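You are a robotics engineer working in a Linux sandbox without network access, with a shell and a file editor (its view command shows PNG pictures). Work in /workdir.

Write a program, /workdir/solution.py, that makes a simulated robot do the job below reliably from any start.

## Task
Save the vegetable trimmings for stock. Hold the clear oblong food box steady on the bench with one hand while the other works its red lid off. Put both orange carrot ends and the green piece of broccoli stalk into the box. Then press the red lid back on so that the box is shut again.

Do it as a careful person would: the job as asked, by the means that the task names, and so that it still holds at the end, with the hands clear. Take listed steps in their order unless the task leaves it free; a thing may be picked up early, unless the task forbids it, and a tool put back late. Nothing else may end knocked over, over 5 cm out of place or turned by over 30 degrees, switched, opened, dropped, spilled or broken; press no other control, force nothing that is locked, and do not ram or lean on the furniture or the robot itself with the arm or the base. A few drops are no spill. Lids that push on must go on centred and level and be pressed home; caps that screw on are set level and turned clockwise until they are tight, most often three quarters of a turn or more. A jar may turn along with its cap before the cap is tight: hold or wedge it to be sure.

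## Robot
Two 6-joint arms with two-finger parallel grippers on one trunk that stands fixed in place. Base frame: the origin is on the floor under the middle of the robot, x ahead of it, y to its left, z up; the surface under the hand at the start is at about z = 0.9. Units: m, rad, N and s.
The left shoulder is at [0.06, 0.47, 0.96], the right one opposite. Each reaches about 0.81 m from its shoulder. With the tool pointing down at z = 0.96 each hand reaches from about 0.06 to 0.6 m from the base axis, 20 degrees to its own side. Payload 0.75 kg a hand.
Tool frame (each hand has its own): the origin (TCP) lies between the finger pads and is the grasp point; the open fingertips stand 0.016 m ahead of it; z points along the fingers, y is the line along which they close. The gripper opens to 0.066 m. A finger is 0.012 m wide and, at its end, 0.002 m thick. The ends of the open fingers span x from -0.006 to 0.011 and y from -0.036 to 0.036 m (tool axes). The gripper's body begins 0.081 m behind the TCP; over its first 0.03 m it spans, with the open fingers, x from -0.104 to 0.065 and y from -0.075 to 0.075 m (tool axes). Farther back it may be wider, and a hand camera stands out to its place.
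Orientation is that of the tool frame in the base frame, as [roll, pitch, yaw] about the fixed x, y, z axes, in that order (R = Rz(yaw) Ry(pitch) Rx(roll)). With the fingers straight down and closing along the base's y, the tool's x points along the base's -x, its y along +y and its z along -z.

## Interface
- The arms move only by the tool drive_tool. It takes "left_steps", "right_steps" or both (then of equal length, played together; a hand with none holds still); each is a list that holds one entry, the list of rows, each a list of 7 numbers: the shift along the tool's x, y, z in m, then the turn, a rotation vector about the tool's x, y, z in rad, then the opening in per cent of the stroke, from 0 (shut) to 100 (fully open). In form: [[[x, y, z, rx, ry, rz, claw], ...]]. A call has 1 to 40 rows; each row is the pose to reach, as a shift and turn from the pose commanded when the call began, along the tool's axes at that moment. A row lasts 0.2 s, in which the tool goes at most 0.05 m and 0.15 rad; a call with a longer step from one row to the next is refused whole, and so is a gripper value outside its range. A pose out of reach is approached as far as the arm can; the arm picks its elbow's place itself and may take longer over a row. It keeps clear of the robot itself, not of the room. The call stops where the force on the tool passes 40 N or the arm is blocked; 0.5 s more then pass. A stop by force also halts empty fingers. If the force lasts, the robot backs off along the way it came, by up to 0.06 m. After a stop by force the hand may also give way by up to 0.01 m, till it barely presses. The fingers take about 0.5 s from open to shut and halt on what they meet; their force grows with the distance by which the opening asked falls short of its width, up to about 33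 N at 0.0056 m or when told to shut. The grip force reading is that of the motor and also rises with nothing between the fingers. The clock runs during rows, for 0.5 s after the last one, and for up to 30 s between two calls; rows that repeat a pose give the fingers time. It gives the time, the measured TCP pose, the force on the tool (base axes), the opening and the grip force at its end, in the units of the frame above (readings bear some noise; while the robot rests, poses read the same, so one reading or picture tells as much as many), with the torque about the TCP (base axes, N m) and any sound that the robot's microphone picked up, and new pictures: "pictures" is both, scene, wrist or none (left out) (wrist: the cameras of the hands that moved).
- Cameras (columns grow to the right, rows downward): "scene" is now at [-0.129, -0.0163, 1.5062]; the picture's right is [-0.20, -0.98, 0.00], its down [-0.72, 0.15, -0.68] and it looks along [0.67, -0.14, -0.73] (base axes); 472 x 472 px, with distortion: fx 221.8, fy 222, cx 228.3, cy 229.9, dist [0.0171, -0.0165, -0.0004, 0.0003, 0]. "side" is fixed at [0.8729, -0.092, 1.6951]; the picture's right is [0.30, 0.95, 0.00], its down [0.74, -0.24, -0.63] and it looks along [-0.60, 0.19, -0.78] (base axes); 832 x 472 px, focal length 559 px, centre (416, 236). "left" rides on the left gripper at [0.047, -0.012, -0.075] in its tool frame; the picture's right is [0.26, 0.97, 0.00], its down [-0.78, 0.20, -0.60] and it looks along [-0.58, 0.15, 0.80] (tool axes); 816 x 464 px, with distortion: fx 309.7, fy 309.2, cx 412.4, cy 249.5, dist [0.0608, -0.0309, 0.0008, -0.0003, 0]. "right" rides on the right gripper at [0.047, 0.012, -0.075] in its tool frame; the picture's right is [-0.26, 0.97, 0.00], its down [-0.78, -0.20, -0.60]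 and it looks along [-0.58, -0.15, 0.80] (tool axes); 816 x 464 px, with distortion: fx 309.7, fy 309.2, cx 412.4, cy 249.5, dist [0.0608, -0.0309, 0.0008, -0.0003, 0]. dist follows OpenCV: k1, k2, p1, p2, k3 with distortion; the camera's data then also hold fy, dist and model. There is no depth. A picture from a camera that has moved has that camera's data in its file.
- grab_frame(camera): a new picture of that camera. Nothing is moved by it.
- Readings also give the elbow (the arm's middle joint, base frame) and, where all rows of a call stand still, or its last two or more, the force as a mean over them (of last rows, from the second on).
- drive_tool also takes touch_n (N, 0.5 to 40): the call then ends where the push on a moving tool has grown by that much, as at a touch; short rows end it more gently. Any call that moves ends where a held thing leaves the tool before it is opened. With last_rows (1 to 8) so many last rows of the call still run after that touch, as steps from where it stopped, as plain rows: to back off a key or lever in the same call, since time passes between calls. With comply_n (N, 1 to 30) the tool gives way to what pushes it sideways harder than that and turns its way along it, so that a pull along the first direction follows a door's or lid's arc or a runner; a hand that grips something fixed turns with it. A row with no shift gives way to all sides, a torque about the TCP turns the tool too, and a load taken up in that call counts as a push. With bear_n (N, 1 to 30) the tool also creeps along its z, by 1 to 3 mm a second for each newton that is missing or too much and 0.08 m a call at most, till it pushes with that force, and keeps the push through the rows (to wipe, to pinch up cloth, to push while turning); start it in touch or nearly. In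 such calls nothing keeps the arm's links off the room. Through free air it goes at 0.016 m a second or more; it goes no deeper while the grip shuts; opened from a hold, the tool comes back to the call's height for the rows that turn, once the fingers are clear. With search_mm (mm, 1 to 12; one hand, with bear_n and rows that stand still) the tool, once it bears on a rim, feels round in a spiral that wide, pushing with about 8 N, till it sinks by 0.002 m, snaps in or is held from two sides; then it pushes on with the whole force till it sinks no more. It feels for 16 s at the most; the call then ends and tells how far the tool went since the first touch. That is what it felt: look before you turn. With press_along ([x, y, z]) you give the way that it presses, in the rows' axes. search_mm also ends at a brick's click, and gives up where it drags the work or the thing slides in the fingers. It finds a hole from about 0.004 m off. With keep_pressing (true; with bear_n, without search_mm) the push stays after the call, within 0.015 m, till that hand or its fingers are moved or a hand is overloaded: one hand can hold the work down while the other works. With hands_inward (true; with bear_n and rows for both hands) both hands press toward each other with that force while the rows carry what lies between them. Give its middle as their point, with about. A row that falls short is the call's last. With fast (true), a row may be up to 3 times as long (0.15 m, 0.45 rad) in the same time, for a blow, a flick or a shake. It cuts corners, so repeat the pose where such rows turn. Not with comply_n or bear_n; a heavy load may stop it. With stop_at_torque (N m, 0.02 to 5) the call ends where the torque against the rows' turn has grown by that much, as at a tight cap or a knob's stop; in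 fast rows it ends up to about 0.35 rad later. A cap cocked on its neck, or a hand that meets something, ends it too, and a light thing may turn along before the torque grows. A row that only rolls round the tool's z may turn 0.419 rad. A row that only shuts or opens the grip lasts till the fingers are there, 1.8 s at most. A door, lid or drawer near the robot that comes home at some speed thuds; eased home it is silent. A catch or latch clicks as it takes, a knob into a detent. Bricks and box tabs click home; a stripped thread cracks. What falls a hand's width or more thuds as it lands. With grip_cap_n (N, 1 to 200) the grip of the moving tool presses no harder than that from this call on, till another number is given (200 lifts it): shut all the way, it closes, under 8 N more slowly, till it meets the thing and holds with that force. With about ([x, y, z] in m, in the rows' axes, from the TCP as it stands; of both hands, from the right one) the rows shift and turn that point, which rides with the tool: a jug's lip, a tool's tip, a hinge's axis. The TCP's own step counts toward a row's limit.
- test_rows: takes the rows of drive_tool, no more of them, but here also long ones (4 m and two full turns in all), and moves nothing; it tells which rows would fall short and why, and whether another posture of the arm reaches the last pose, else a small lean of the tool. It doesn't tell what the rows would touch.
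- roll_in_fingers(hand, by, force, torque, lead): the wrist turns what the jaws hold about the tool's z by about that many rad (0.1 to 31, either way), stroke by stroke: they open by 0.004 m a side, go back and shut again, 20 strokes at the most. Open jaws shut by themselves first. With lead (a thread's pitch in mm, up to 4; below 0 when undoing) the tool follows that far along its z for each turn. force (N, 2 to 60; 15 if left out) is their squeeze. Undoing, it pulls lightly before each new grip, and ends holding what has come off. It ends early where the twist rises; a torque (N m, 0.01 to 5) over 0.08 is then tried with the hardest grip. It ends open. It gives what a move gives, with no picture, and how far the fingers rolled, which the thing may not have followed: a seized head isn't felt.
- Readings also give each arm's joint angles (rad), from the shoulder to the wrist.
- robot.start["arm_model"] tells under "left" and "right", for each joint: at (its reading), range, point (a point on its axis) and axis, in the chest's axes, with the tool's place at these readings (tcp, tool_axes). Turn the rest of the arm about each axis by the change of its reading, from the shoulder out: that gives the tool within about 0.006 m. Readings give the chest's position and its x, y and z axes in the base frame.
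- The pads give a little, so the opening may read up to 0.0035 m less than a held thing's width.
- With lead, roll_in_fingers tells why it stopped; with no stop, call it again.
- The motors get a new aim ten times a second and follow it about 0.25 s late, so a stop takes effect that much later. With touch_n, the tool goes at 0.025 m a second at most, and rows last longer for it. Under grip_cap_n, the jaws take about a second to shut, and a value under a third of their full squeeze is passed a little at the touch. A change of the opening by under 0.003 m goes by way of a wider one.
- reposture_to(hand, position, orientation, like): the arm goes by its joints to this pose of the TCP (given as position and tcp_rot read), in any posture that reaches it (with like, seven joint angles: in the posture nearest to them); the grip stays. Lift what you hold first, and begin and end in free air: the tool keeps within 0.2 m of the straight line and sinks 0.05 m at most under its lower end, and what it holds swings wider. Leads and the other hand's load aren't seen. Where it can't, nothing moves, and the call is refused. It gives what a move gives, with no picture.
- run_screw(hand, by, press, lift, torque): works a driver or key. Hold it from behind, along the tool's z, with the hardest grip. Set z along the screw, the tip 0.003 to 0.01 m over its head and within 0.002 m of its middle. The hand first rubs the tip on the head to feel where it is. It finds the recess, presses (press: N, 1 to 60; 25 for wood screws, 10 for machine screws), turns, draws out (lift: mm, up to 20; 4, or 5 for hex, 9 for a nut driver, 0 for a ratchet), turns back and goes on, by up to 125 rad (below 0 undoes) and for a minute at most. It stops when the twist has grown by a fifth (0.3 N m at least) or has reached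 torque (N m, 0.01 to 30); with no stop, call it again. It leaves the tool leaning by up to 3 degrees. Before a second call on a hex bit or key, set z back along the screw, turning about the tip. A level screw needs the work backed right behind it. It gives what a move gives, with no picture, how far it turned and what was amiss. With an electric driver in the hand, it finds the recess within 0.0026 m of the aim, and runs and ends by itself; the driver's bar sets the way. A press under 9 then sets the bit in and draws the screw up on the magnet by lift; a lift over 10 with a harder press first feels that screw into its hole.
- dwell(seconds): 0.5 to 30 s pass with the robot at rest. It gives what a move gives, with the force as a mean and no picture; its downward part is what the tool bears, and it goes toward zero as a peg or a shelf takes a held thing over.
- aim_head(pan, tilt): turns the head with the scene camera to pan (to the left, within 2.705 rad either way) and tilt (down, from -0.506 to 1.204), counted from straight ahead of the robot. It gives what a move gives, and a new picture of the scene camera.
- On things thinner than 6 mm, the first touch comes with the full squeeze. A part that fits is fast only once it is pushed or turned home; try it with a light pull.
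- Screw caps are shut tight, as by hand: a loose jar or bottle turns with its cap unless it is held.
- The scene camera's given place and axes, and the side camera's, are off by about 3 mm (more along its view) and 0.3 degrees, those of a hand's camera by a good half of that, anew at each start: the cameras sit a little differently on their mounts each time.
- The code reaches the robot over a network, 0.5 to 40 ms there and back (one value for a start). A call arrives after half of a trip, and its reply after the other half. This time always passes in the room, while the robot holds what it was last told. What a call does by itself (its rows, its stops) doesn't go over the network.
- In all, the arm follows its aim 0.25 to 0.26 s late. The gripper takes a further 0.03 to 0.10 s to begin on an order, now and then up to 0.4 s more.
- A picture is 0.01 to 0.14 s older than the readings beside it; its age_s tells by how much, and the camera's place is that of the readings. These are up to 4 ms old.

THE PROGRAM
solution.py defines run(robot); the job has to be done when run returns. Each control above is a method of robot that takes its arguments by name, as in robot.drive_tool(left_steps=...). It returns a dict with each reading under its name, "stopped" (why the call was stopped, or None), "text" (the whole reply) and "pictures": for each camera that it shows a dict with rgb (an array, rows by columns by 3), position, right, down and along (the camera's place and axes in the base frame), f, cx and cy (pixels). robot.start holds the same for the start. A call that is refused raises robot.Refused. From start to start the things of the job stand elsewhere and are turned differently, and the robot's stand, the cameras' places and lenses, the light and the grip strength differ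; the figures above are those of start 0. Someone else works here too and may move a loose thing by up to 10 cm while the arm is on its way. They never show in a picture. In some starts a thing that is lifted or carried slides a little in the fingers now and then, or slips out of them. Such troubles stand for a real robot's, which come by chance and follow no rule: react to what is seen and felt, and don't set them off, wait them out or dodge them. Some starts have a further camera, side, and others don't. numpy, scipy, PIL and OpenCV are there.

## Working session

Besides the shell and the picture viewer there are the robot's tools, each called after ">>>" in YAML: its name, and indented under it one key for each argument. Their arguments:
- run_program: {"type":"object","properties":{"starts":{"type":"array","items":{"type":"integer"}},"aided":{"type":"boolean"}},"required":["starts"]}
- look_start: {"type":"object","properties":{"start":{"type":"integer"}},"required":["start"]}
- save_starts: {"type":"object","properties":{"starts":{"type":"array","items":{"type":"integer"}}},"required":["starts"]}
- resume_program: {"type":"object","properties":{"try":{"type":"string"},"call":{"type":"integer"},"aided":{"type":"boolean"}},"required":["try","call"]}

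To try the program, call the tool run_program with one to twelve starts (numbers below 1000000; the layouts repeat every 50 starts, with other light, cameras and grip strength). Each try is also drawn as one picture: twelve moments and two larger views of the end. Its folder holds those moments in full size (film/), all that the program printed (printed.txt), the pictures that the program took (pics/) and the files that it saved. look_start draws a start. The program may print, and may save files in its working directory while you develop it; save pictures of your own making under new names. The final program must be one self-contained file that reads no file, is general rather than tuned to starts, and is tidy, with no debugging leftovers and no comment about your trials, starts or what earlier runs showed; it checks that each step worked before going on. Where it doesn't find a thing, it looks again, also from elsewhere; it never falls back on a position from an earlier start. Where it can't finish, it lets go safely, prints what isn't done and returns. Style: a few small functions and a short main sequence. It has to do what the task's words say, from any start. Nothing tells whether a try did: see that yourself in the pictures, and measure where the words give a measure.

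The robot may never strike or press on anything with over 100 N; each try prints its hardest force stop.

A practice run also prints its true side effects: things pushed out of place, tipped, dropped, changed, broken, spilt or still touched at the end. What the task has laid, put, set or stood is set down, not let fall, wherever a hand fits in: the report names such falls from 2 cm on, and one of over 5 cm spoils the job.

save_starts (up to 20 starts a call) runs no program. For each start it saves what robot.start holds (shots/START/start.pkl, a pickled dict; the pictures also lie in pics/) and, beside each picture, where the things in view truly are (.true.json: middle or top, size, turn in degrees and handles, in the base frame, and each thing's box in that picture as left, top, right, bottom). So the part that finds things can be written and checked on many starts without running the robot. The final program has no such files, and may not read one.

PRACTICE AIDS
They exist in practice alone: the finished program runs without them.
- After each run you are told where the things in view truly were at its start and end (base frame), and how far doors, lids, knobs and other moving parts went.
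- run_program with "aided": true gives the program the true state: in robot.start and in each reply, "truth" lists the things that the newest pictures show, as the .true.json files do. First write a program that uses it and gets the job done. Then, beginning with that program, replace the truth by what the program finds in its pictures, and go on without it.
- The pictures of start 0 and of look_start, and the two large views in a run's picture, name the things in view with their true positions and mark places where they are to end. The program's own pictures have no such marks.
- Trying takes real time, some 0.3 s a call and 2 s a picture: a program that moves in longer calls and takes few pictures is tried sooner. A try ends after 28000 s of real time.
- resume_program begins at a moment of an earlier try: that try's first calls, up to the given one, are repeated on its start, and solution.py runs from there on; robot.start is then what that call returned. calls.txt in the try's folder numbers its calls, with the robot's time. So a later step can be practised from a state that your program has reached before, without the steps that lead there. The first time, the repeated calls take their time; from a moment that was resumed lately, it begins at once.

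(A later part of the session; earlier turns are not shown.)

>>> run_program:
  starts: [212,215,214,204,222,226]
  aided: true

```text
start 212: the program ran to its end; ended at 481 s after 280 calls; force stops 0; side effects: food box was pushed out of place; picture: runs/049_start212/film.png
truly, at the start (base frame, m): food box middle [0.46, -0.143, 0.93], turned -90.0 degrees; carrot end middle [0.575, -0.183, 0.908], turned 50.0 degrees; broccoli stalk middle [0.414, 0.006, 0.909], turned 170.0 degrees; carrot end middle [0.497, 0.097, 0.908], turned -72.0 degrees; lid middle [0.46, -0.143, 0.959], turned -90.0 degrees
truly, at the end (base frame, m): food box middle [0.424, -0.205, 0.93], turned -94.0 degrees; carrot end middle [0.575, -0.183, 0.908], turned 50.0 degrees; broccoli stalk middle [0.591, -0.116, 0.909], turned -140.0 degrees; carrot end middle [0.497, 0.097, 0.908], turned -72.0 degrees; lid middle [0.424, -0.205, 0.959], turned -94.0 degrees
truly, parts that move: dial turns from 0 (shut) to 355 (open) degrees: 0 at the start, 0 to 0 on the way, 0 at the end; top drawer slides from 0 (shut) to 420 (open) mm: 0 at the start, 0 to 0 on the way, 0 at the end; left cupboard door turns from 0 (shut) to 95 (open) degrees: 0 at the start, 0 to 0 on the way, 0 at the end
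open_box: the lid is not where it should be
open_box: the lid is not where it should be
open_box: the lid is not where it should be
open_box: the lid is not where it should be
open_box: the lid is not where it should be
open_box: the lid is not where it should be
open_box: the lid is not where it should be
open_box: the lid is not where it should be
Not done: take the lid off, put the trimmings in, press the lid on

start 215: the program ran to its end; ended at 424 s after 248 calls; force stops 0; side effects: none; picture: runs/049_start215/film.png
truly, at the start (base frame, m): food box middle [0.41, -0.176, 0.93], turned -90.0 degrees; carrot end middle [0.499, -0.104, 0.908], turned -153.0 degrees; broccoli stalk middle [0.419, 0.11, 0.909], turned 136.0 degrees; carrot end middle [0.497, 0.066, 0.908], turned -43.0 degrees; lid middle [0.41, -0.176, 0.959], turned -90.0 degrees; worn scouring pad middle [0.65, 0.45, 0.905]
truly, at the end (base frame, m): food box middle [0.37, -0.192, 0.93], turned -85.0 degrees; carrot end middle [0.499, -0.104, 0.908], turned -153.0 degrees; broccoli stalk middle [0.419, 0.11, 0.909], turned 136.0 degrees; carrot end middle [0.497, 0.066, 0.908], turned -43.0 degrees; lid middle [0.37, -0.192, 0.959], turned -85.0 degrees; coffee mug middle [0.63, -0.466, 0.947], turned 110.0 degrees; worn scouring pad middle [0.65, 0.45, 0.905]
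truly, parts that move: dial turns from 0 (shut) to 355 (open) degrees: 0 at the start, 0 to 0 on the way, 0 at the end; top drawer slides from 0 (shut) to 420 (open) mm: 0 at the start, 0 to 0 on the way, 0 at the end; left cupboard door turns from 0 (shut) to 95 (open) degrees: 0 at the start, 0 to 0 on the way, 0 at the end
open_box: the lid is not where it should be
open_box: the lid is not where it should be
open_box: the lid is not where it should be
open_box: the lid is not where it should be
open_box: the lid is not where it should be
open_box: the lid is not where it should be
open_box: the lid is not where it should be
open_box: there is no free place for the lid
Not done: take the lid off, put the trimmings in, press the lid on

start 214: the program ran to its end; ended at 506 s after 301 calls; force stops 0; side effects: none; picture: runs/049_start214/film.png
truly, at the start (base frame, m): food box middle [0.31, -0.084, 0.93], turned -90.0 degrees; carrot end middle [0.463, -0.039, 0.908], turned -162.0 degrees; broccoli stalk middle [0.292, 0.15, 0.909], turned 117.0 degrees; carrot end middle [0.352, 0.171, 0.908], turned -67.0 degrees; lid middle [0.31, -0.084, 0.959], turned -90.0 degrees; dirty plate middle [0.625, 0.136, 0.912], turned -90.0 degrees; sponge middle [0.535, 0.356, 0.916]; coffee mug middle [0.53, -0.374, 0.947], turned 110.0 degrees
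truly, at the end (base frame, m): food box middle [0.34, -0.094, 0.93], turned -95.0 degrees; carrot end middle [0.336, -0.055, 0.912], turned 151.0 degrees; broccoli stalk middle [0.332, -0.102, 0.913], turned 85.0 degrees; carrot end middle [0.329, -0.147, 0.912], turned -135.0 degrees; coffee mug middle [0.53, -0.374, 0.947], turned 110.0 degrees; sponge middle [0.535, 0.356, 0.916]; worn scouring pad middle [0.55, 0.55, 0.905]; lid middle [0.34, -0.094, 0.959], turned -95.0 degrees; saucepan lid middle [0.682, -0.394, 1.015], turned 115.0 degrees; sauce plate middle [0.615, -0.619, 0.914], turned -90.0 degrees; top drawer middle [0.393, 0.362, 0.741], slid to 0.0 (shut 0.0, open 0.42)
truly, parts that move: top drawer slides from 0 (shut) to 420 (open) mm: 0 at the start, 0 to 0 on the way, 0 at the end; dial turns from 0 (shut) to 355 (open) degrees: 0 at the start, 0 to 0 on the way, 0 at the end; left cupboard door turns from 0 (shut) to 95 (open) degrees: 0 at the start, 0 to 0 on the way, 0 at the end; middle drawer slides from 0 (shut) to 420 (open) mm: 0 at the start, 0 to 0 on the way, 0 at the end
shut_box: the lid has not gone over the rim
The trimmings are in the box and the box is shut.

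start 204: the program ran to its end; ended at 577 s after 317 calls; force stops 0; side effects: food box/cap is still touched; picture: runs/049_start204/film.png
truly, at the start (base frame, m): food box middle [0.36, -0.124, 0.93], turned -90.0 degrees; carrot end middle [0.574, -0.11, 0.908], turned 153.0 degrees; broccoli stalk middle [0.499, 0.1, 0.909], turned -18.0 degrees; carrot end middle [0.421, 0.086, 0.908], turned -92.0 degrees; lid middle [0.36, -0.124, 0.959], turned -90.0 degrees; dirty plate middle [0.675, 0.096, 0.912], turned -90.0 degrees; sponge middle [0.585, 0.316, 0.916]
truly, at the end (base frame, m): food box middle [0.36, -0.123, 0.93], turned -90.0 degrees; carrot end middle [0.35, -0.157, 0.912], turned 115.0 degrees; broccoli stalk middle [0.35, -0.123, 0.913], turned -1.0 degrees; carrot end middle [0.342, -0.087, 0.912], turned -135.0 degrees; coffee mug middle [0.58, -0.414, 0.947], turned 110.0 degrees; lid middle [0.062, -0.249, 0.851], turned -84.0 degrees
truly, parts that move: dial turns from 0 (shut) to 355 (open) degrees: 0 at the start, 0 to 0 on the way, 0 at the end; top drawer slides from 0 (shut) to 420 (open) mm: 0 at the start, 0 to 0 on the way, 0 at the end; left cupboard door turns from 0 (shut) to 95 (open) degrees: 0 at the start, 0 to 0 on the way, 0 at the end; middle drawer slides from 0 (shut) to 420 (open) mm: 0 at the start, 0 to 0 on the way, 0 at the end
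fill_box: a move was stopped in row 8 (right hand): the held thing left the tool; the commanded pose is now the measured one
fill_box: a move was stopped in row 8 (right hand): the held thing left the tool; the commanded pose is now the measured one
shut_box: the lid is not where it should be
shut_box: the lid is not where it should be
shut_box: the lid is not where it should be
shut_box: the lid is not where it should be
shut_box: the lid is not where it should be
shut_box: the lid is not where it should be
shut_box: the lid is not where it should be
shut_box: the lid is not where it should be
Not done: press the lid on

start 222: the program ran to its end; ended at 346 s after 212 calls; force stops 0; side effects: none; picture: runs/049_start222/film.png
truly, at the start (base frame, m): food box middle [0.31, -0.181, 0.93], turned -90.0 degrees; carrot end middle [0.498, -0.132, 0.908], turned 149.0 degrees; broccoli stalk middle [0.271, 0.048, 0.909], turned -125.0 degrees; carrot end middle [0.4, -0.019, 0.908], turned 118.0 degrees; lid middle [0.31, -0.181, 0.959], turned -90.0 degrees; worn scouring pad middle [0.55, 0.45, 0.905]; sponge middle [0.535, 0.259, 0.916]; coffee mug middle [0.53, -0.471, 0.947], turned 110.0 degrees
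truly, at the end (base frame, m): food box middle [0.32, -0.188, 0.93], turned -91.0 degrees; carrot end middle [0.316, -0.222, 0.912], turned 129.0 degrees; broccoli stalk middle [0.314, -0.187, 0.913], turned 180.0 degrees; carrot end middle [0.317, -0.151, 0.912], turned 78.0 degrees; coffee mug middle [0.53, -0.471, 0.947], turned 110.0 degrees; lid middle [0.32, -0.188, 0.959], turned -91.0 degrees; worn scouring pad middle [0.55, 0.45, 0.905]; sponge middle [0.535, 0.259, 0.916]; saucepan lid middle [0.682, -0.491, 1.015], turned 115.0 degrees; saucepan middle [0.647, -0.416, 0.949], turned 115.0 degrees
truly, parts that move: dial turns from 0 (shut) to 355 (open) degrees: 0 at the start, 0 to 0 on the way, 0 at the end; top drawer slides from 0 (shut) to 420 (open) mm: 0 at the start, 0 to 0 on the way, 0 at the end; left cupboard door turns from 0 (shut) to 95 (open) degrees: 0 at the start, 0 to 0 on the way, 0 at the end; middle drawer slides from 0 (shut) to 420 (open) mm: 0 at the start, 0 to 0 on the way, 0 at the end
fill_box: the carrot end is not where it was
The trimmings are in the box and the box is shut.

start 226: the program ran to its end; ended at 326 s after 199 calls; force stops 0; side effects: none; picture: runs/049_start226/film.png
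truly, at the start (base frame, m): food box middle [0.31, -0.169, 0.93], turned -90.0 degrees; carrot end middle [0.522, -0.14, 0.908], turned 30.0 degrees; broccoli stalk middle [0.458, -0.103, 0.909], turned 91.0 degrees; carrot end middle [0.456, 0.016, 0.908], turned 109.0 degrees; lid middle [0.31, -0.169, 0.959], turned -90.0 degrees; worn scouring pad middle [0.55, 0.45, 0.905]; sponge middle [0.535, 0.271, 0.916]; coffee mug middle [0.53, -0.458, 0.947], turned 110.0 degrees
truly, at the end (base frame, m): food box middle [0.317, -0.174, 0.93], turned -89.0 degrees; carrot end middle [0.312, -0.136, 0.912], turned 16.0 degrees; broccoli stalk middle [0.313, -0.174, 0.913], turned 0.0 degrees; carrot end middle [0.311, -0.211, 0.912], turned 61.0 degrees; coffee mug middle [0.53, -0.458, 0.947], turned 110.0 degrees; lid middle [0.317, -0.174, 0.959], turned -89.0 degrees; worn scouring pad middle [0.55, 0.45, 0.905]; sponge middle [0.535, 0.271, 0.916]; saucepan lid middle [0.682, -0.479, 1.015], turned 115.0 degrees; saucepan middle [0.647, -0.404, 0.949], turned 115.0 degrees
truly, parts that move: dial turns from 0 (shut) to 355 (open) degrees: 0 at the start, 0 to 0 on the way, 0 at the end; top drawer slides from 0 (shut) to 420 (open) mm: 0 at the start, 0 to 0 on the way, 0 at the end; left cupboard door turns from 0 (shut) to 95 (open) degrees: 0 at the start, 0 to 0 on the way, 0 at the end
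The trimmings are in the box and the box is shut.
```

```bash
cd /workdir; ls; ls runs | tail -20; wc -l src/*.py; cat dev/e30.py
```

```text
L.sh
build.sh
dev
hook.sh
lg.sh
lg2.sh
mk.sh
mont.py
pics
runs
shots
show.py
solution.py
src
src_041
src_045
start0
t1.py
t10.py
t11.py
t12.py
t13.py
t14.py
t15.py
t16.py
t17.py
t18.py
t19.py
t2.py
t20.py
t21.py
t22.py
t23.py
t24.py
t25.py
t26.py
t27.py
t28.py
t29.py
t3.py
t30.py
t31.py
t32.py
t33.py
t34.py
t35.py
t36.py
t37.py
t38.py
t4.py
t5.py
t6.py
t7.py
t8.py
t9.py
tab.py
v
045_start208
045_start209
045_start211
045_start213
045_start221
045_start228
045_start230
045_start232
045_start234
046_start230
046_start69
046_start72
047_start69
048_start69
049_start204
049_start212
049_start214
049_start215
049_start222
049_start226
  115 src/a_geometry.py
  107 src/b_shapes.py
  251 src/c_pictures.py
  248 src/d_arms.py
  144 src/e_looking.py
  146 src/f_trimmings.py
  169 src/g_lid.py
   36 src/h_main.py
 1216 total

# ---- experiment: the box is taken to be astray, shut and open
_open, _fill = open_box, fill_box
def open_box(rig):
    if not hasattr(rig, 'true_home'):
        rig.true_home = rig.home
        rig.home = rig.home.moved([0.035, -0.03, 0] if rig.home.p[0] < 0.34 else [-0.045, -0.02, 0], by=[0, 0, 0.1])
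    return _open(rig)
def fill_box(rig):
    rig.home = rig.true_home
    return _fill(rig)
```

```bash
cd /workdir; cat src/a_geometry.py src/b_shapes.py src/c_pictures.py
```

```text
"""Opens the food box, puts the vegetable trimmings in and presses the lid back on.

Units are m, rad and N, or degrees where a name says so. A hand's pose is that of the point
between its fingertips. The box's frame has its origin on the bench under its middle, the lid's
in the middle of its top; x runs along them to the robot's right, y away from the robot.
"""
import re
from collections import namedtuple
from copy import copy
from itertools import product

import cv2
import numpy as np
from scipy.optimize import least_squares
from scipy.spatial.transform import Rotation

UP = np.array([0.0, 0.0, 1.0])
BENCH = 0.9
RIM = 0.061                  # heights over the bench: the open box's rim,
LID_SHUT = 0.068             # the lid's top on the box,
LID_LYING = 0.027            # and the lid's top on the bench
CARRY = BENCH + 0.105        # fingertips this high take a load over the box
STROKE = 0.066
TIP = np.array([0.0032, 0.0, 0.0166])    # the fingertips, seen from the TCP


class Trouble(Exception):
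    """A step has not worked; it can be begun again."""


def check(condition, trouble):
    if not condition:
        raise Trouble(trouble)


def first(choices, trouble):
    for choice in choices:
        return choice
    raise Trouble(trouble)


def best_first(rated):
    return [choice for _, choice in sorted(rated, key=lambda pair: -pair[0])]


# ---------------------------------------------------------------------------------- geometry

def turn(vector):
    return cv2.Rodrigues(np.asarray(vector, float))[0]


def turn_deg(x=0, y=0, z=0):
    return Rotation.from_euler("xyz", [x, y, z], degrees=True).as_matrix()


def aim(heading_deg, slope_deg, roll_deg=0):
    """Orientation of fingers that point along a heading and down; unrolled, the camera is below."""
    return turn_deg(y=90 + slope_deg, z=heading_deg) @ turn_deg(z=roll_deg)


class Pose:
    """A position p and an orientation R; @ applies it to another pose or to points."""

    def __init__(self, p=(0, 0, 0), R=np.eye(3)):
        self.p, self.R = np.array(p, float), R

    def __matmul__(self, other):
        if isinstance(other, Pose):
            return Pose(self @ other.p, self.R @ other.R)
        return np.asarray(other, float) @ self.R.T + self.p

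    def inverse(self):
        return Pose(-self.p @ self.R, self.R.T)

    def moved(self, shift=(0, 0, 0), by=(0, 0, 0), about=None):
        """Shifted, and turned by a rotation vector about a point, in the base's axes."""
        about, R = self.p if about is None else about, turn(by)
        return Pose(about + shift + R @ (self.p - about), R @ self.R)

    def backed(self, distance):
        return self @ Pose(-distance * UP)

    def at_height(self, z):
        return Pose([*self.p[:2], z], self.R)

    def way_to(self, other):
        return np.r_[other.p - self.p, Rotation.from_matrix(other.R @ self.R.T).as_rotvec()]

    def distance(self, other):
        """Measured along the bench."""
        return np.linalg.norm(other.p[:2] - self.p[:2])

    @property
    def yaw_deg(self):
        return np.degrees(np.arctan2(self.R[1, 0], self.R[0, 0]))


def on_bench(x, y, yaw_deg=0):
    return Pose([x, y, BENCH], turn_deg(z=yaw_deg))


def oblong(a, b, radius, z=0.0, count=120):
    """Evenly spaced points round a rounded rectangle of half sides a and b, and their normals."""
    angle = np.radians(np.r_[np.add.outer([0, 90, 180, 270], np.linspace(0, 90, 31)).ravel(), 360])
    sx, sy = np.repeat([(1, 1), (-1, 1), (-1, -1), (1, -1), (1, 1)], [31, 31, 31, 31, 1], axis=0).T
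    x, y = sx * (a - radius) + radius * np.cos(angle), sy * (b - radius) + radius * np.sin(angle)
    run = np.r_[0, np.cumsum(np.hypot(np.diff(x), np.diff(y)))]
    x, y, angle = (np.interp((np.arange(count) + 0.5) / count * run[-1], run, v) for v in (x, y, angle))
    return np.column_stack([x, y, 0 * x + z]), np.column_stack([np.cos(angle), np.sin(angle), 0 * x])


def solid(*rings):
    return np.vstack([oblong(*ring, count=36)[0] for ring in rings])


# ------------------------------------------------------------------------------------ shapes

Colour = namedtuple("Colour", "hues_deg saturation chroma")     # the least saturation; chroma at its most vivid
Kind = namedtuple("Kind", "name colour half_sides radius points")
Thing = namedtuple("Thing", "kind pose")

CARROT = Kind("carrot end", Colour((12, 42), 0.25, 70), (.016, .016), .016,
              solid((.016, .016, .016, 0), (.015, .015, .015, .0115), (.006, .006, .006, .017)))
STALK = Kind("broccoli stalk", Colour((58, 110), 0.2, 33), (.0225, .011), .003,
             solid((.0197, .0082, .002, 0), (.0225, .011, .004, .003), (.0225, .011, .004, .015),
                   (.0197, .0082, .002, .018)))
LID = Kind("lid", Colour((-25, 11), 0.33, 50), (.085, .0493), .031,
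           solid((.083, .047, .029, 0), (.085, .0493, .031, -.002), (.085, .0493, .031, -.017),
                 (.085, .025, .001, -LID_LYING)))
BOX = Kind("box", None, (.085, .0493), .02, solid((.071, .036, .018, 0), (.085, .0493, .031, LID_SHUT)))
TRIMMINGS = {CARROT.name: 2, STALK.name: 1}
BOX_RINGS = (.081, .045, .027, RIM), (.0755, .0395, .0215, RIM), (.069, .033, .017, .002)


def outside_by(local, half_sides, radius):
    """How far points lie outside a rounded rectangle, seen from above; below zero inside it."""
    over = np.abs(local[..., :2]) - half_sides + radius
    return np.linalg.norm(np.maximum(over, 0), axis=-1) + np.minimum(over.max(-1), 0) - radius


def gap(things, points):
    """The least distance of the points from the upright prisms round the things."""
    gaps = [1.0]
    for kind, pose in things:
        local = pose.inverse() @ points
        over = local[..., 2] - kind.points[:, 2].max()
        gaps.append(np.maximum(outside_by(local, kind.half_sides, kind.radius), over).min())
    return min(gaps)


def wall_room(box, points):
    """How far the points that are lower than the box's rim stay from its sloping walls."""
    local = box.inverse() @ points
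    local = local[local[:, 2] < RIM + 0.004]
    return (0.1 * local[:, 2] - outside_by(local, BOX_RINGS[2][:2], BOX_RINGS[2][2])).min()


def finger_corners(side, opening, depths):
    """A finger's four long edges at these depths behind its tip, in the hand's frame."""
    d = np.asarray(depths)[:, None]
    y = side * (opening / 2 + 0.0002)
    return [[x, y + side * out, 0] + d * [flare, side * spread, -1]
            for (x, flare), (out, spread) in product(((.0049, .205), (-.0048, -.361)), ((.003, .415), (0, .099)))]


def hand_points(opening):
    """Points on the fingers, on the front of the gripper's body and on its cameras."""
    depths = np.linspace(0, 0.08, 17)
    fingers = [edge for side in (1, -1) for edge in finger_corners(side, opening, depths)]
    rail = list(product((-.035, .03), np.linspace(-.075, .075, 9), [-.097]))
    cameras = list(product(np.linspace(-.107, .062, 10), (-.03, -.01, .01, .03), (-.097, -.12)))
    return np.vstack(fingers + [rail, cameras])


def edge_arrays(edges):
    return np.array(edges, float).transpose(1, 0, 2)


def finger_edges(eye):
    """Like every edge model: points, tangents and outward ways of the outline seen from eye."""
    edges = []
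    for side in (1, -1):
        near, _, _, far = finger_corners(side, STROKE, np.linspace(0.002, 0.03, 15))
        edges += [(p, near[1] - near[0], [1, 0, 0]) for p in near]
        edges += [(p, far[1] - far[0], [0, -side, 0]) for p in far]
        edges += [([x, side * 0.0332, 0], [1, 0, 0], [0, -side, 0]) for x in np.linspace(-.0032, .0033, 8)]
    return edge_arrays(edges)


def box_edges(eye):
    rings = [oblong(*ring, count=70) for ring in BOX_RINGS]
    return edge_arrays([(p, np.cross(UP, n), n) for points, normals in rings for p, n in zip(points, normals)])


def tab_edges(eye, end):
    outer, inner, half = end * 0.0847, end * 0.0835, 0.0252
    x = outer if eye[2] > -0.026 else inner
    edges = [([x, y, -LID_LYING], [0, 1, 0], -UP) for y in np.linspace(-0.9, 0.9, 14) * half]
    return edges + [([inner if y * eye[1] > half else outer, y * half, z - LID_LYING], UP, [0, y, 0])
                    for y in (1, -1) for z in (.0015, .003, .0045, .006)]


def lid_edges(eye):
    skirt, bevel_down, bevel_in = 0.017, 0.0018, 0.0024
    ring, normals = oblong(*LID.half_sides, LID.radius)
    tangents, facing = np.cross(UP, normals), ((eye - ring) * normals).sum(1)
    side_seen, top_seen = facing > 0, eye[2] > 0
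    bevel_seen = facing * bevel_down + (eye[2] + bevel_down) * bevel_in > 0
    hem, edges = side_seen & (eye[2] > -skirt), []
    if abs(eye[0]) > 0.088:
        end = np.sign(eye[0])
        hem &= (end * ring[:, 0] < 0.07) | (np.abs(ring[:, 1]) > 0.029)
        edges += tab_edges(eye, end)
    for i in np.flatnonzero(side_seen != np.roll(side_seen, 1)):
        p = ring[i] + (ring[i - 1] - ring[i]) * facing[i] / (facing[i] - facing[i - 1])
        edges += [(p - UP * share * skirt, UP, normals[i]) for share in (.25, .45, .65, .85)]
    for points, seen in ((ring - UP * bevel_down, side_seen != bevel_seen),
                         (ring - normals * bevel_in, bevel_seen != top_seen)):
        edges += zip(points[seen], tangents[seen], normals[seen] + UP)
    return edge_arrays(edges + [(p - UP * skirt, t, -UP) for p, t in zip(ring[hem], tangents[hem])])


# ---------------------------------------------------------------------------------- pictures

class View:
    """A picture, with its colour cast taken out, and the camera that took it."""

    def __init__(self, picture):
        rgb = picture["rgb"].astype(np.float32)
        low, high = rgb.min(-1), rgb.max(-1)
        grey = np.median(rgb[(low > 0.7 * high) & (low > 40) & (high < 235)], axis=0)
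        self.rgb = rgb * (grey.mean() / grey).astype(np.float32)
        axes = np.column_stack([picture["right"], picture["down"], picture["along"]])
        self.pose = Pose(picture["position"], Rotation.from_matrix(axes).as_matrix())
        self.focal = np.array([picture["f"], picture.get("fy", picture["f"])])
        self.centre = np.array([picture["cx"], picture["cy"]])
        self.distortion = np.array(picture.get("dist", np.zeros(5)), float)
        self.hidden = np.zeros(rgb.shape[:2], np.uint8)
        hue, self.saturation, self.value = cv2.split(cv2.cvtColor(self.rgb, cv2.COLOR_RGB2HSV))
        self.hue = (hue + 60) % 360 - 60

    def project(self, points):
        local = self.pose.inverse() @ points
        x, y = np.moveaxis(local[..., :2] / np.maximum(local[..., 2:], 1e-3), -1, 0)
        k1, k2, p1, p2, k3 = self.distortion
        r2 = np.minimum(x * x + y * y, 3.0)
        k = 1 + r2 * (k1 + r2 * (k2 + r2 * k3))
        bent = [x * k + 2 * p1 * x * y + p2 * (r2 + 2 * x * x), y * k + 2 * p2 * x * y + p1 * (r2 + 2 * y * y)]
        return np.stack(bent, -1) * self.focal + self.centre

    def on_plane(self, pixel, z):
        """The point at height z that a pixel shows; None if it looks too flat for that."""
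        lens = np.vstack([np.column_stack([np.diag(self.focal), self.centre]), UP])
        ray = self.pose.R @ [*cv2.undistortPoints(np.array([[pixel]], float), lens, self.distortion).ravel(), 1]
        return self.pose.p + ray * (z - self.pose.p[2]) / ray[2] if ray[2] < -0.2 else None

    def hide(self, points):
        hull = cv2.convexHull(np.clip(self.project(points), -9999, 9999).round().astype(np.int32))
        cv2.fillConvexPoly(self.hidden, hull, 1)
        cv2.polylines(self.hidden, [hull], True, 1, 9)

    def shows(self, pixels, unless=None):
        blocked = self.hidden if unless is None else self.hidden | unless
        u, v = np.moveaxis(np.clip(np.round(pixels), -1, 9999).astype(int), -1, 0)
        height, width = blocked.shape
        return (u > 3) & (u < width - 4) & (v > 3) & (v < height - 4) & (blocked[v % height, u % width] == 0)

    def sample(self, pixels):
        return cv2.remap(self.rgb, pixels.astype(np.float32), None, cv2.INTER_LINEAR, borderMode=cv2.BORDER_REPLICATE)

    def patches(self, colour):
        """The outlines of the patches of a colour."""
        (low, high), saturation, chroma = colour
        mask = (self.hue > low) & (self.hue < high) & (self.saturation > saturation) & (self.value > 25)
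        mask = cv2.morphologyEx(mask.astype(np.uint8), cv2.MORPH_OPEN, np.ones((2, 2), np.uint8))
        labels = cv2.connectedComponents(mask)[1]
        vivid = np.isin(labels, labels[(mask > 0) & (self.saturation * self.value > chroma)])
        outlines = cv2.findContours(vivid.astype(np.uint8), cv2.RETR_EXTERNAL, cv2.CHAIN_APPROX_NONE)[0]
        return [outline[:, 0] - 0.5 for outline in outlines if len(outline) > 8]


def plan_grid(middle, span, cell):
    """Points of a level square about middle; columns run along the base's x, rows along its y."""
    x, y = np.meshgrid(*[np.arange(-span, span + cell / 2, cell)] * 2)
    return middle + np.stack([x, y, 0 * x], -1)


def redness(rgb):
    return (rgb[..., 0] - rgb[..., 1:].mean(-1)) / (rgb.sum(-1) + 25)


def leaves_red(inner, outer):
    a, b = redness(inner), redness(outer)
    return (a - b) * (a > 0.1) * (b < 0.6 * a) / 0.06


def leaves_dark(inner, outer):
    a, b = np.sqrt(inner.max(-1)), np.sqrt(outer.max(-1))
    return (b - a) * (a < 9.5) / 1.5


def changes_shade(inner, outer):
    return np.minimum(np.abs((inner - outer).mean(-1)) / 3, 6)


def find_steps(view, pixels, normals, reach, contrast):
    """How far along each normal the clearest step in colour lies, and whether there is one."""
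    along, half = np.arange(-reach - 3, reach + 3.01, 0.5), 5
    middles, rows = along[half:-half], np.arange(len(pixels))
    lines = view.sample(pixels[:, None] + normals[:, None] * along[:, None])
    steps = contrast(lines[:, :-2 * half], lines[:, 2 * half:])
    best = np.argmax(steps * np.exp(-0.3 * (middles / reach) ** 2), axis=1)
    window = lines[rows[:, None], best[:, None] + np.arange(2 * half + 1)]
    window = window - window[:, -2:].mean(1, keepdims=True)
    inner = window[:, :2].mean(1, keepdims=True)
    share = np.clip((window * inner).sum(-1) / ((inner ** 2).sum(-1) + 1e-6), 0, 1)
    return middles[best] + (share.sum(1) - half - 0.5) / 2, steps[rows, best] > 1


Fit = namedtuple("Fit", "hits share pose")


def fit_edges(view, model, contrast, guess, spread, reaches, about=None, nudge=(0, 0, 0)):
    """Moves guess, which may be off by spread (m, rad), till the model's edges lie on the picture's."""
    x, prior = np.r_[nudge, 0, 0, 0.0], np.array(spread) ** -2.0

    def placed(x):
        return guess.moved(x[:3], x[3:], about)

    for reach in reaches:
        pose = placed(x)
        points, tangents, outward = model(pose.inverse() @ view.pose.p)
        pixels = view.project(pose @ points)
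        along, out = (view.project(pose @ (points + 1e-4 * way)) - pixels for way in (tangents, outward))
        normals = along[:, ::-1] * [1, -1] / (np.linalg.norm(along, axis=1, keepdims=True) + 1e-12)
        normals *= np.sign((normals * out).sum(1, keepdims=True))
        offsets, found = find_steps(view, pixels, normals, reach, contrast)
        targets = pixels + normals * offsets[:, None]
        found &= view.shows(targets)
        if found.sum() < 10:
            return Fit(0, 0, guess)

        def misses(x):
            return ((view.project(placed(x) @ points) - targets) * normals).sum(1)[found]

        for scale in np.maximum(reach / np.array([4, 6, 8, 10]), 0.6):
            miss = misses(x)
            slopes = np.column_stack([(misses(x + step) - miss) / 1e-5 for step in np.eye(6) * 1e-5])
            weighted = slopes.T * 0.25 / (1 + (miss / scale) ** 2)
            x = x - np.linalg.solve(weighted @ slopes + np.diag(prior), weighted @ miss + prior * x)
    hits = (np.abs(miss) < 1.2).sum()
    return Fit(hits, hits / max(view.shows(pixels).sum(), hits, 1), placed(x))


def fit_outline(view, kind, outline, guess, spread, slack):
    """Fits a shape to the free sides of a patch of colour; None unless they match."""
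    ways = oblong(1, 1, 1, count=24)[1][:, :2]
    extent = outline @ ways.T
    covers = (view.value < 55) | (view.saturation > 0.4)
    free = view.shows(outline[extent.argmax(0)] + 3 * ways, unless=covers)
    if free.sum() < 10:
        return None

    def misses(x):
        pixels = view.project(guess.moved(x[:3] * spread[:3], x[3:] * spread[3:]) @ kind.points)
        return np.r_[((pixels @ ways.T).max(0) - extent.max(0) - 0.4)[free], x]

    result = least_squares(misses, np.zeros(6), loss="soft_l1", max_nfev=30)
    miss, size = np.sqrt(np.mean(result.fun[:-6] ** 2)), np.ptp(extent, axis=0).mean()
    pose = guess.moved(result.x[:3] * spread[:3], result.x[3:] * spread[3:])
    return Fit(-result.cost, free.mean(), pose) if miss < 0.6 + slack * size else None


def hull_area(pixels):
    return cv2.contourArea(cv2.convexHull(pixels.astype(np.float32)))


def halves(outline):
    centred = outline - outline.mean(0)
    side = centred @ np.linalg.svd(centred, full_matrices=False)[2][0] > 0
    return outline[side], outline[~side]


def find_things(view, kind, z, height_spread=0.001, tilt_spread=0.001, slack=0.035):
    """All things of a kind in a picture; z is the height at which their frames are expected."""
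    spread = np.array([0.2, 0.2, height_spread, tilt_spread, tilt_spread, 3])
    yaws, leans = (-90,) if kind is CARROT else (-90, -30, -150), (0, -35, 35) if tilt_spread > 0.2 else (0,)
    outlines, things = view.patches(kind.colour), []
    while outlines:
        outline = outlines.pop()
        middle = view.on_plane(outline.mean(0), z)
        if middle is None:
            continue
        guesses = [Pose(middle, turn_deg(x=lean, z=yaw)) for lean, yaw in product(leans, yaws)]
        size = hull_area(outline) / hull_area(view.project(guesses[0] @ kind.points))
        if kind is CARROT and 1.6 < size < 2.8:     # two that touch
            outlines += halves(outline)
        elif 0.2 < size < 2:
            fits = [fit for fit in (fit_outline(view, kind, outline, guess, spread, slack) for guess in guesses) if fit]
            if fits:
                pose = max(fits, key=lambda fit: fit.hits).pose
                swing = -pose.yaw_deg if kind is CARROT else 180 * (pose.yaw_deg > 0)
                things.append(Thing(kind, pose @ Pose(R=turn_deg(z=swing))))
    return things


def nearest(things, pose, within):
    thing = min(things, key=lambda thing: thing.pose.distance(pose), default=None)
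    return thing if thing and thing.pose.distance(pose) < within else None


def fit_lid(view, guess, about, tilt_spread):
    """The lid's exact pose, if it is in the picture; about is the point where guess is best."""
    spread, reaches = [0.005] * 3 + [tilt_spread] * 2 + [0.05], (16, 10, 6, 4, 3, 3)
    starts = [(guess, nudge * 0.005) for nudge in np.vstack([np.zeros(3), np.eye(3), -np.eye(3)])]
    starts += [(thing.pose, np.zeros(3)) for thing in find_things(view, LID, guess.p[2], 0.02, tilt_spread)]
    fit = max((fit_edges(view, lid_edges, leaves_red, start, spread, reaches, about, nudge)
               for start, nudge in starts), key=lambda fit: fit.hits)
    return fit.pose if fit.hits > 30 and fit.share > 0.55 else None


def search_rim(view, near):
    """The place within a hand's length of near where edges run most like the box's rim."""
    cell, grid = 0.0015, plan_grid(near.p + RIM * UP, 0.21, 0.0015)
    pixels = view.project(grid)
    shade = cv2.GaussianBlur(view.sample(pixels).mean(-1), (0, 0), 0.8)
    slope = cv2.Sobel(shade, cv2.CV_32F, 1, 0) + 1j * cv2.Sobel(shade, cv2.CV_32F, 0, 1)
    usable = cv2.erode(view.shows(pixels).astype(np.uint8), np.ones((3, 3), np.uint8))
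    grain = usable * slope ** 2 / (np.abs(slope) ** 2 + 15 ** 2)     # an edge's direction, without its sign
    points, normals = (np.vstack(part) for part in zip(*[oblong(*ring) for ring in BOX_RINGS[:2]]))
    best = (-np.inf, near)
    for yaw in range(-180, 0, 3):
        R, stencil = turn_deg(z=yaw), np.zeros((121, 121), complex)
        u, v = (60 + points @ R.T / cell)[:, :2].round().astype(int).T
        stencil[v, u] = (normals @ R.T @ [1, 1j, 0]) ** 2
        score = sum(cv2.filter2D(part(grain).astype(np.float32), -1, part(stencil), borderType=cv2.BORDER_CONSTANT)
                    for part in (np.real, np.imag))
        _, top, _, (u, v) = cv2.minMaxLoc(cv2.GaussianBlur(score, (0, 0), 0.8))
        if top > best[0]:
            best = top, on_bench(*grid[v, u, :2], yaw)
    return best[1]


def fit_box(view, near):
    """The open box's pose, from the faint edges of its flange and floor; None if they are not seen."""
    view = copy(view)
    view.hidden = view.hidden | cv2.dilate((view.saturation > 0.27).astype(np.uint8), np.ones((7, 7), np.uint8))
    guess = search_rim(view, near)
    sight = (view.pose.p - guess.p) / np.linalg.norm(view.pose.p - guess.p)
    fit = max((fit_edges(view, box_edges, changes_shade, guess, [0.004] * 3 + [0.01, 0.01, 0.03], (4, 3, 2, 2),
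                         guess.p + RIM * UP, sight * nudge) for nudge in (0, 0.004, -0.004)), key=lambda fit: fit.hits)
    return fit.pose if fit.hits > 60 and fit.share > 0.45 else None


def bench_room(view, middle):
    """A function that tells how far points stay from anything that is not bare bench."""
    cell, grid = 0.005, plan_grid(on_bench(*middle.p[:2]).p, 0.5, 0.005)
    pixels = view.project(grid)
    plan = cv2.medianBlur(view.sample(pixels), 5)
    rough = cv2.morphologyEx(plan, cv2.MORPH_GRADIENT, np.ones((3, 3))).max(-1)
    plain = (rough < 0.16 * plan.max(-1)) & view.shows(pixels)
    areas = cv2.connectedComponents(plain.astype(np.uint8), connectivity=4)[1]
    close = plain & (np.linalg.norm(grid - grid[100, 100], axis=-1) < 0.18)
    bare = areas == np.bincount(areas[close]).argmax()
    room = cv2.distanceTransform(bare.astype(np.uint8), cv2.DIST_L2, 5) * cell

    def room_at(points):
        u, v = np.clip(np.round((points - grid[0, 0])[..., :2] / cell), 0, 200).astype(int).T
        return room[v, u].T

    return room_at
```

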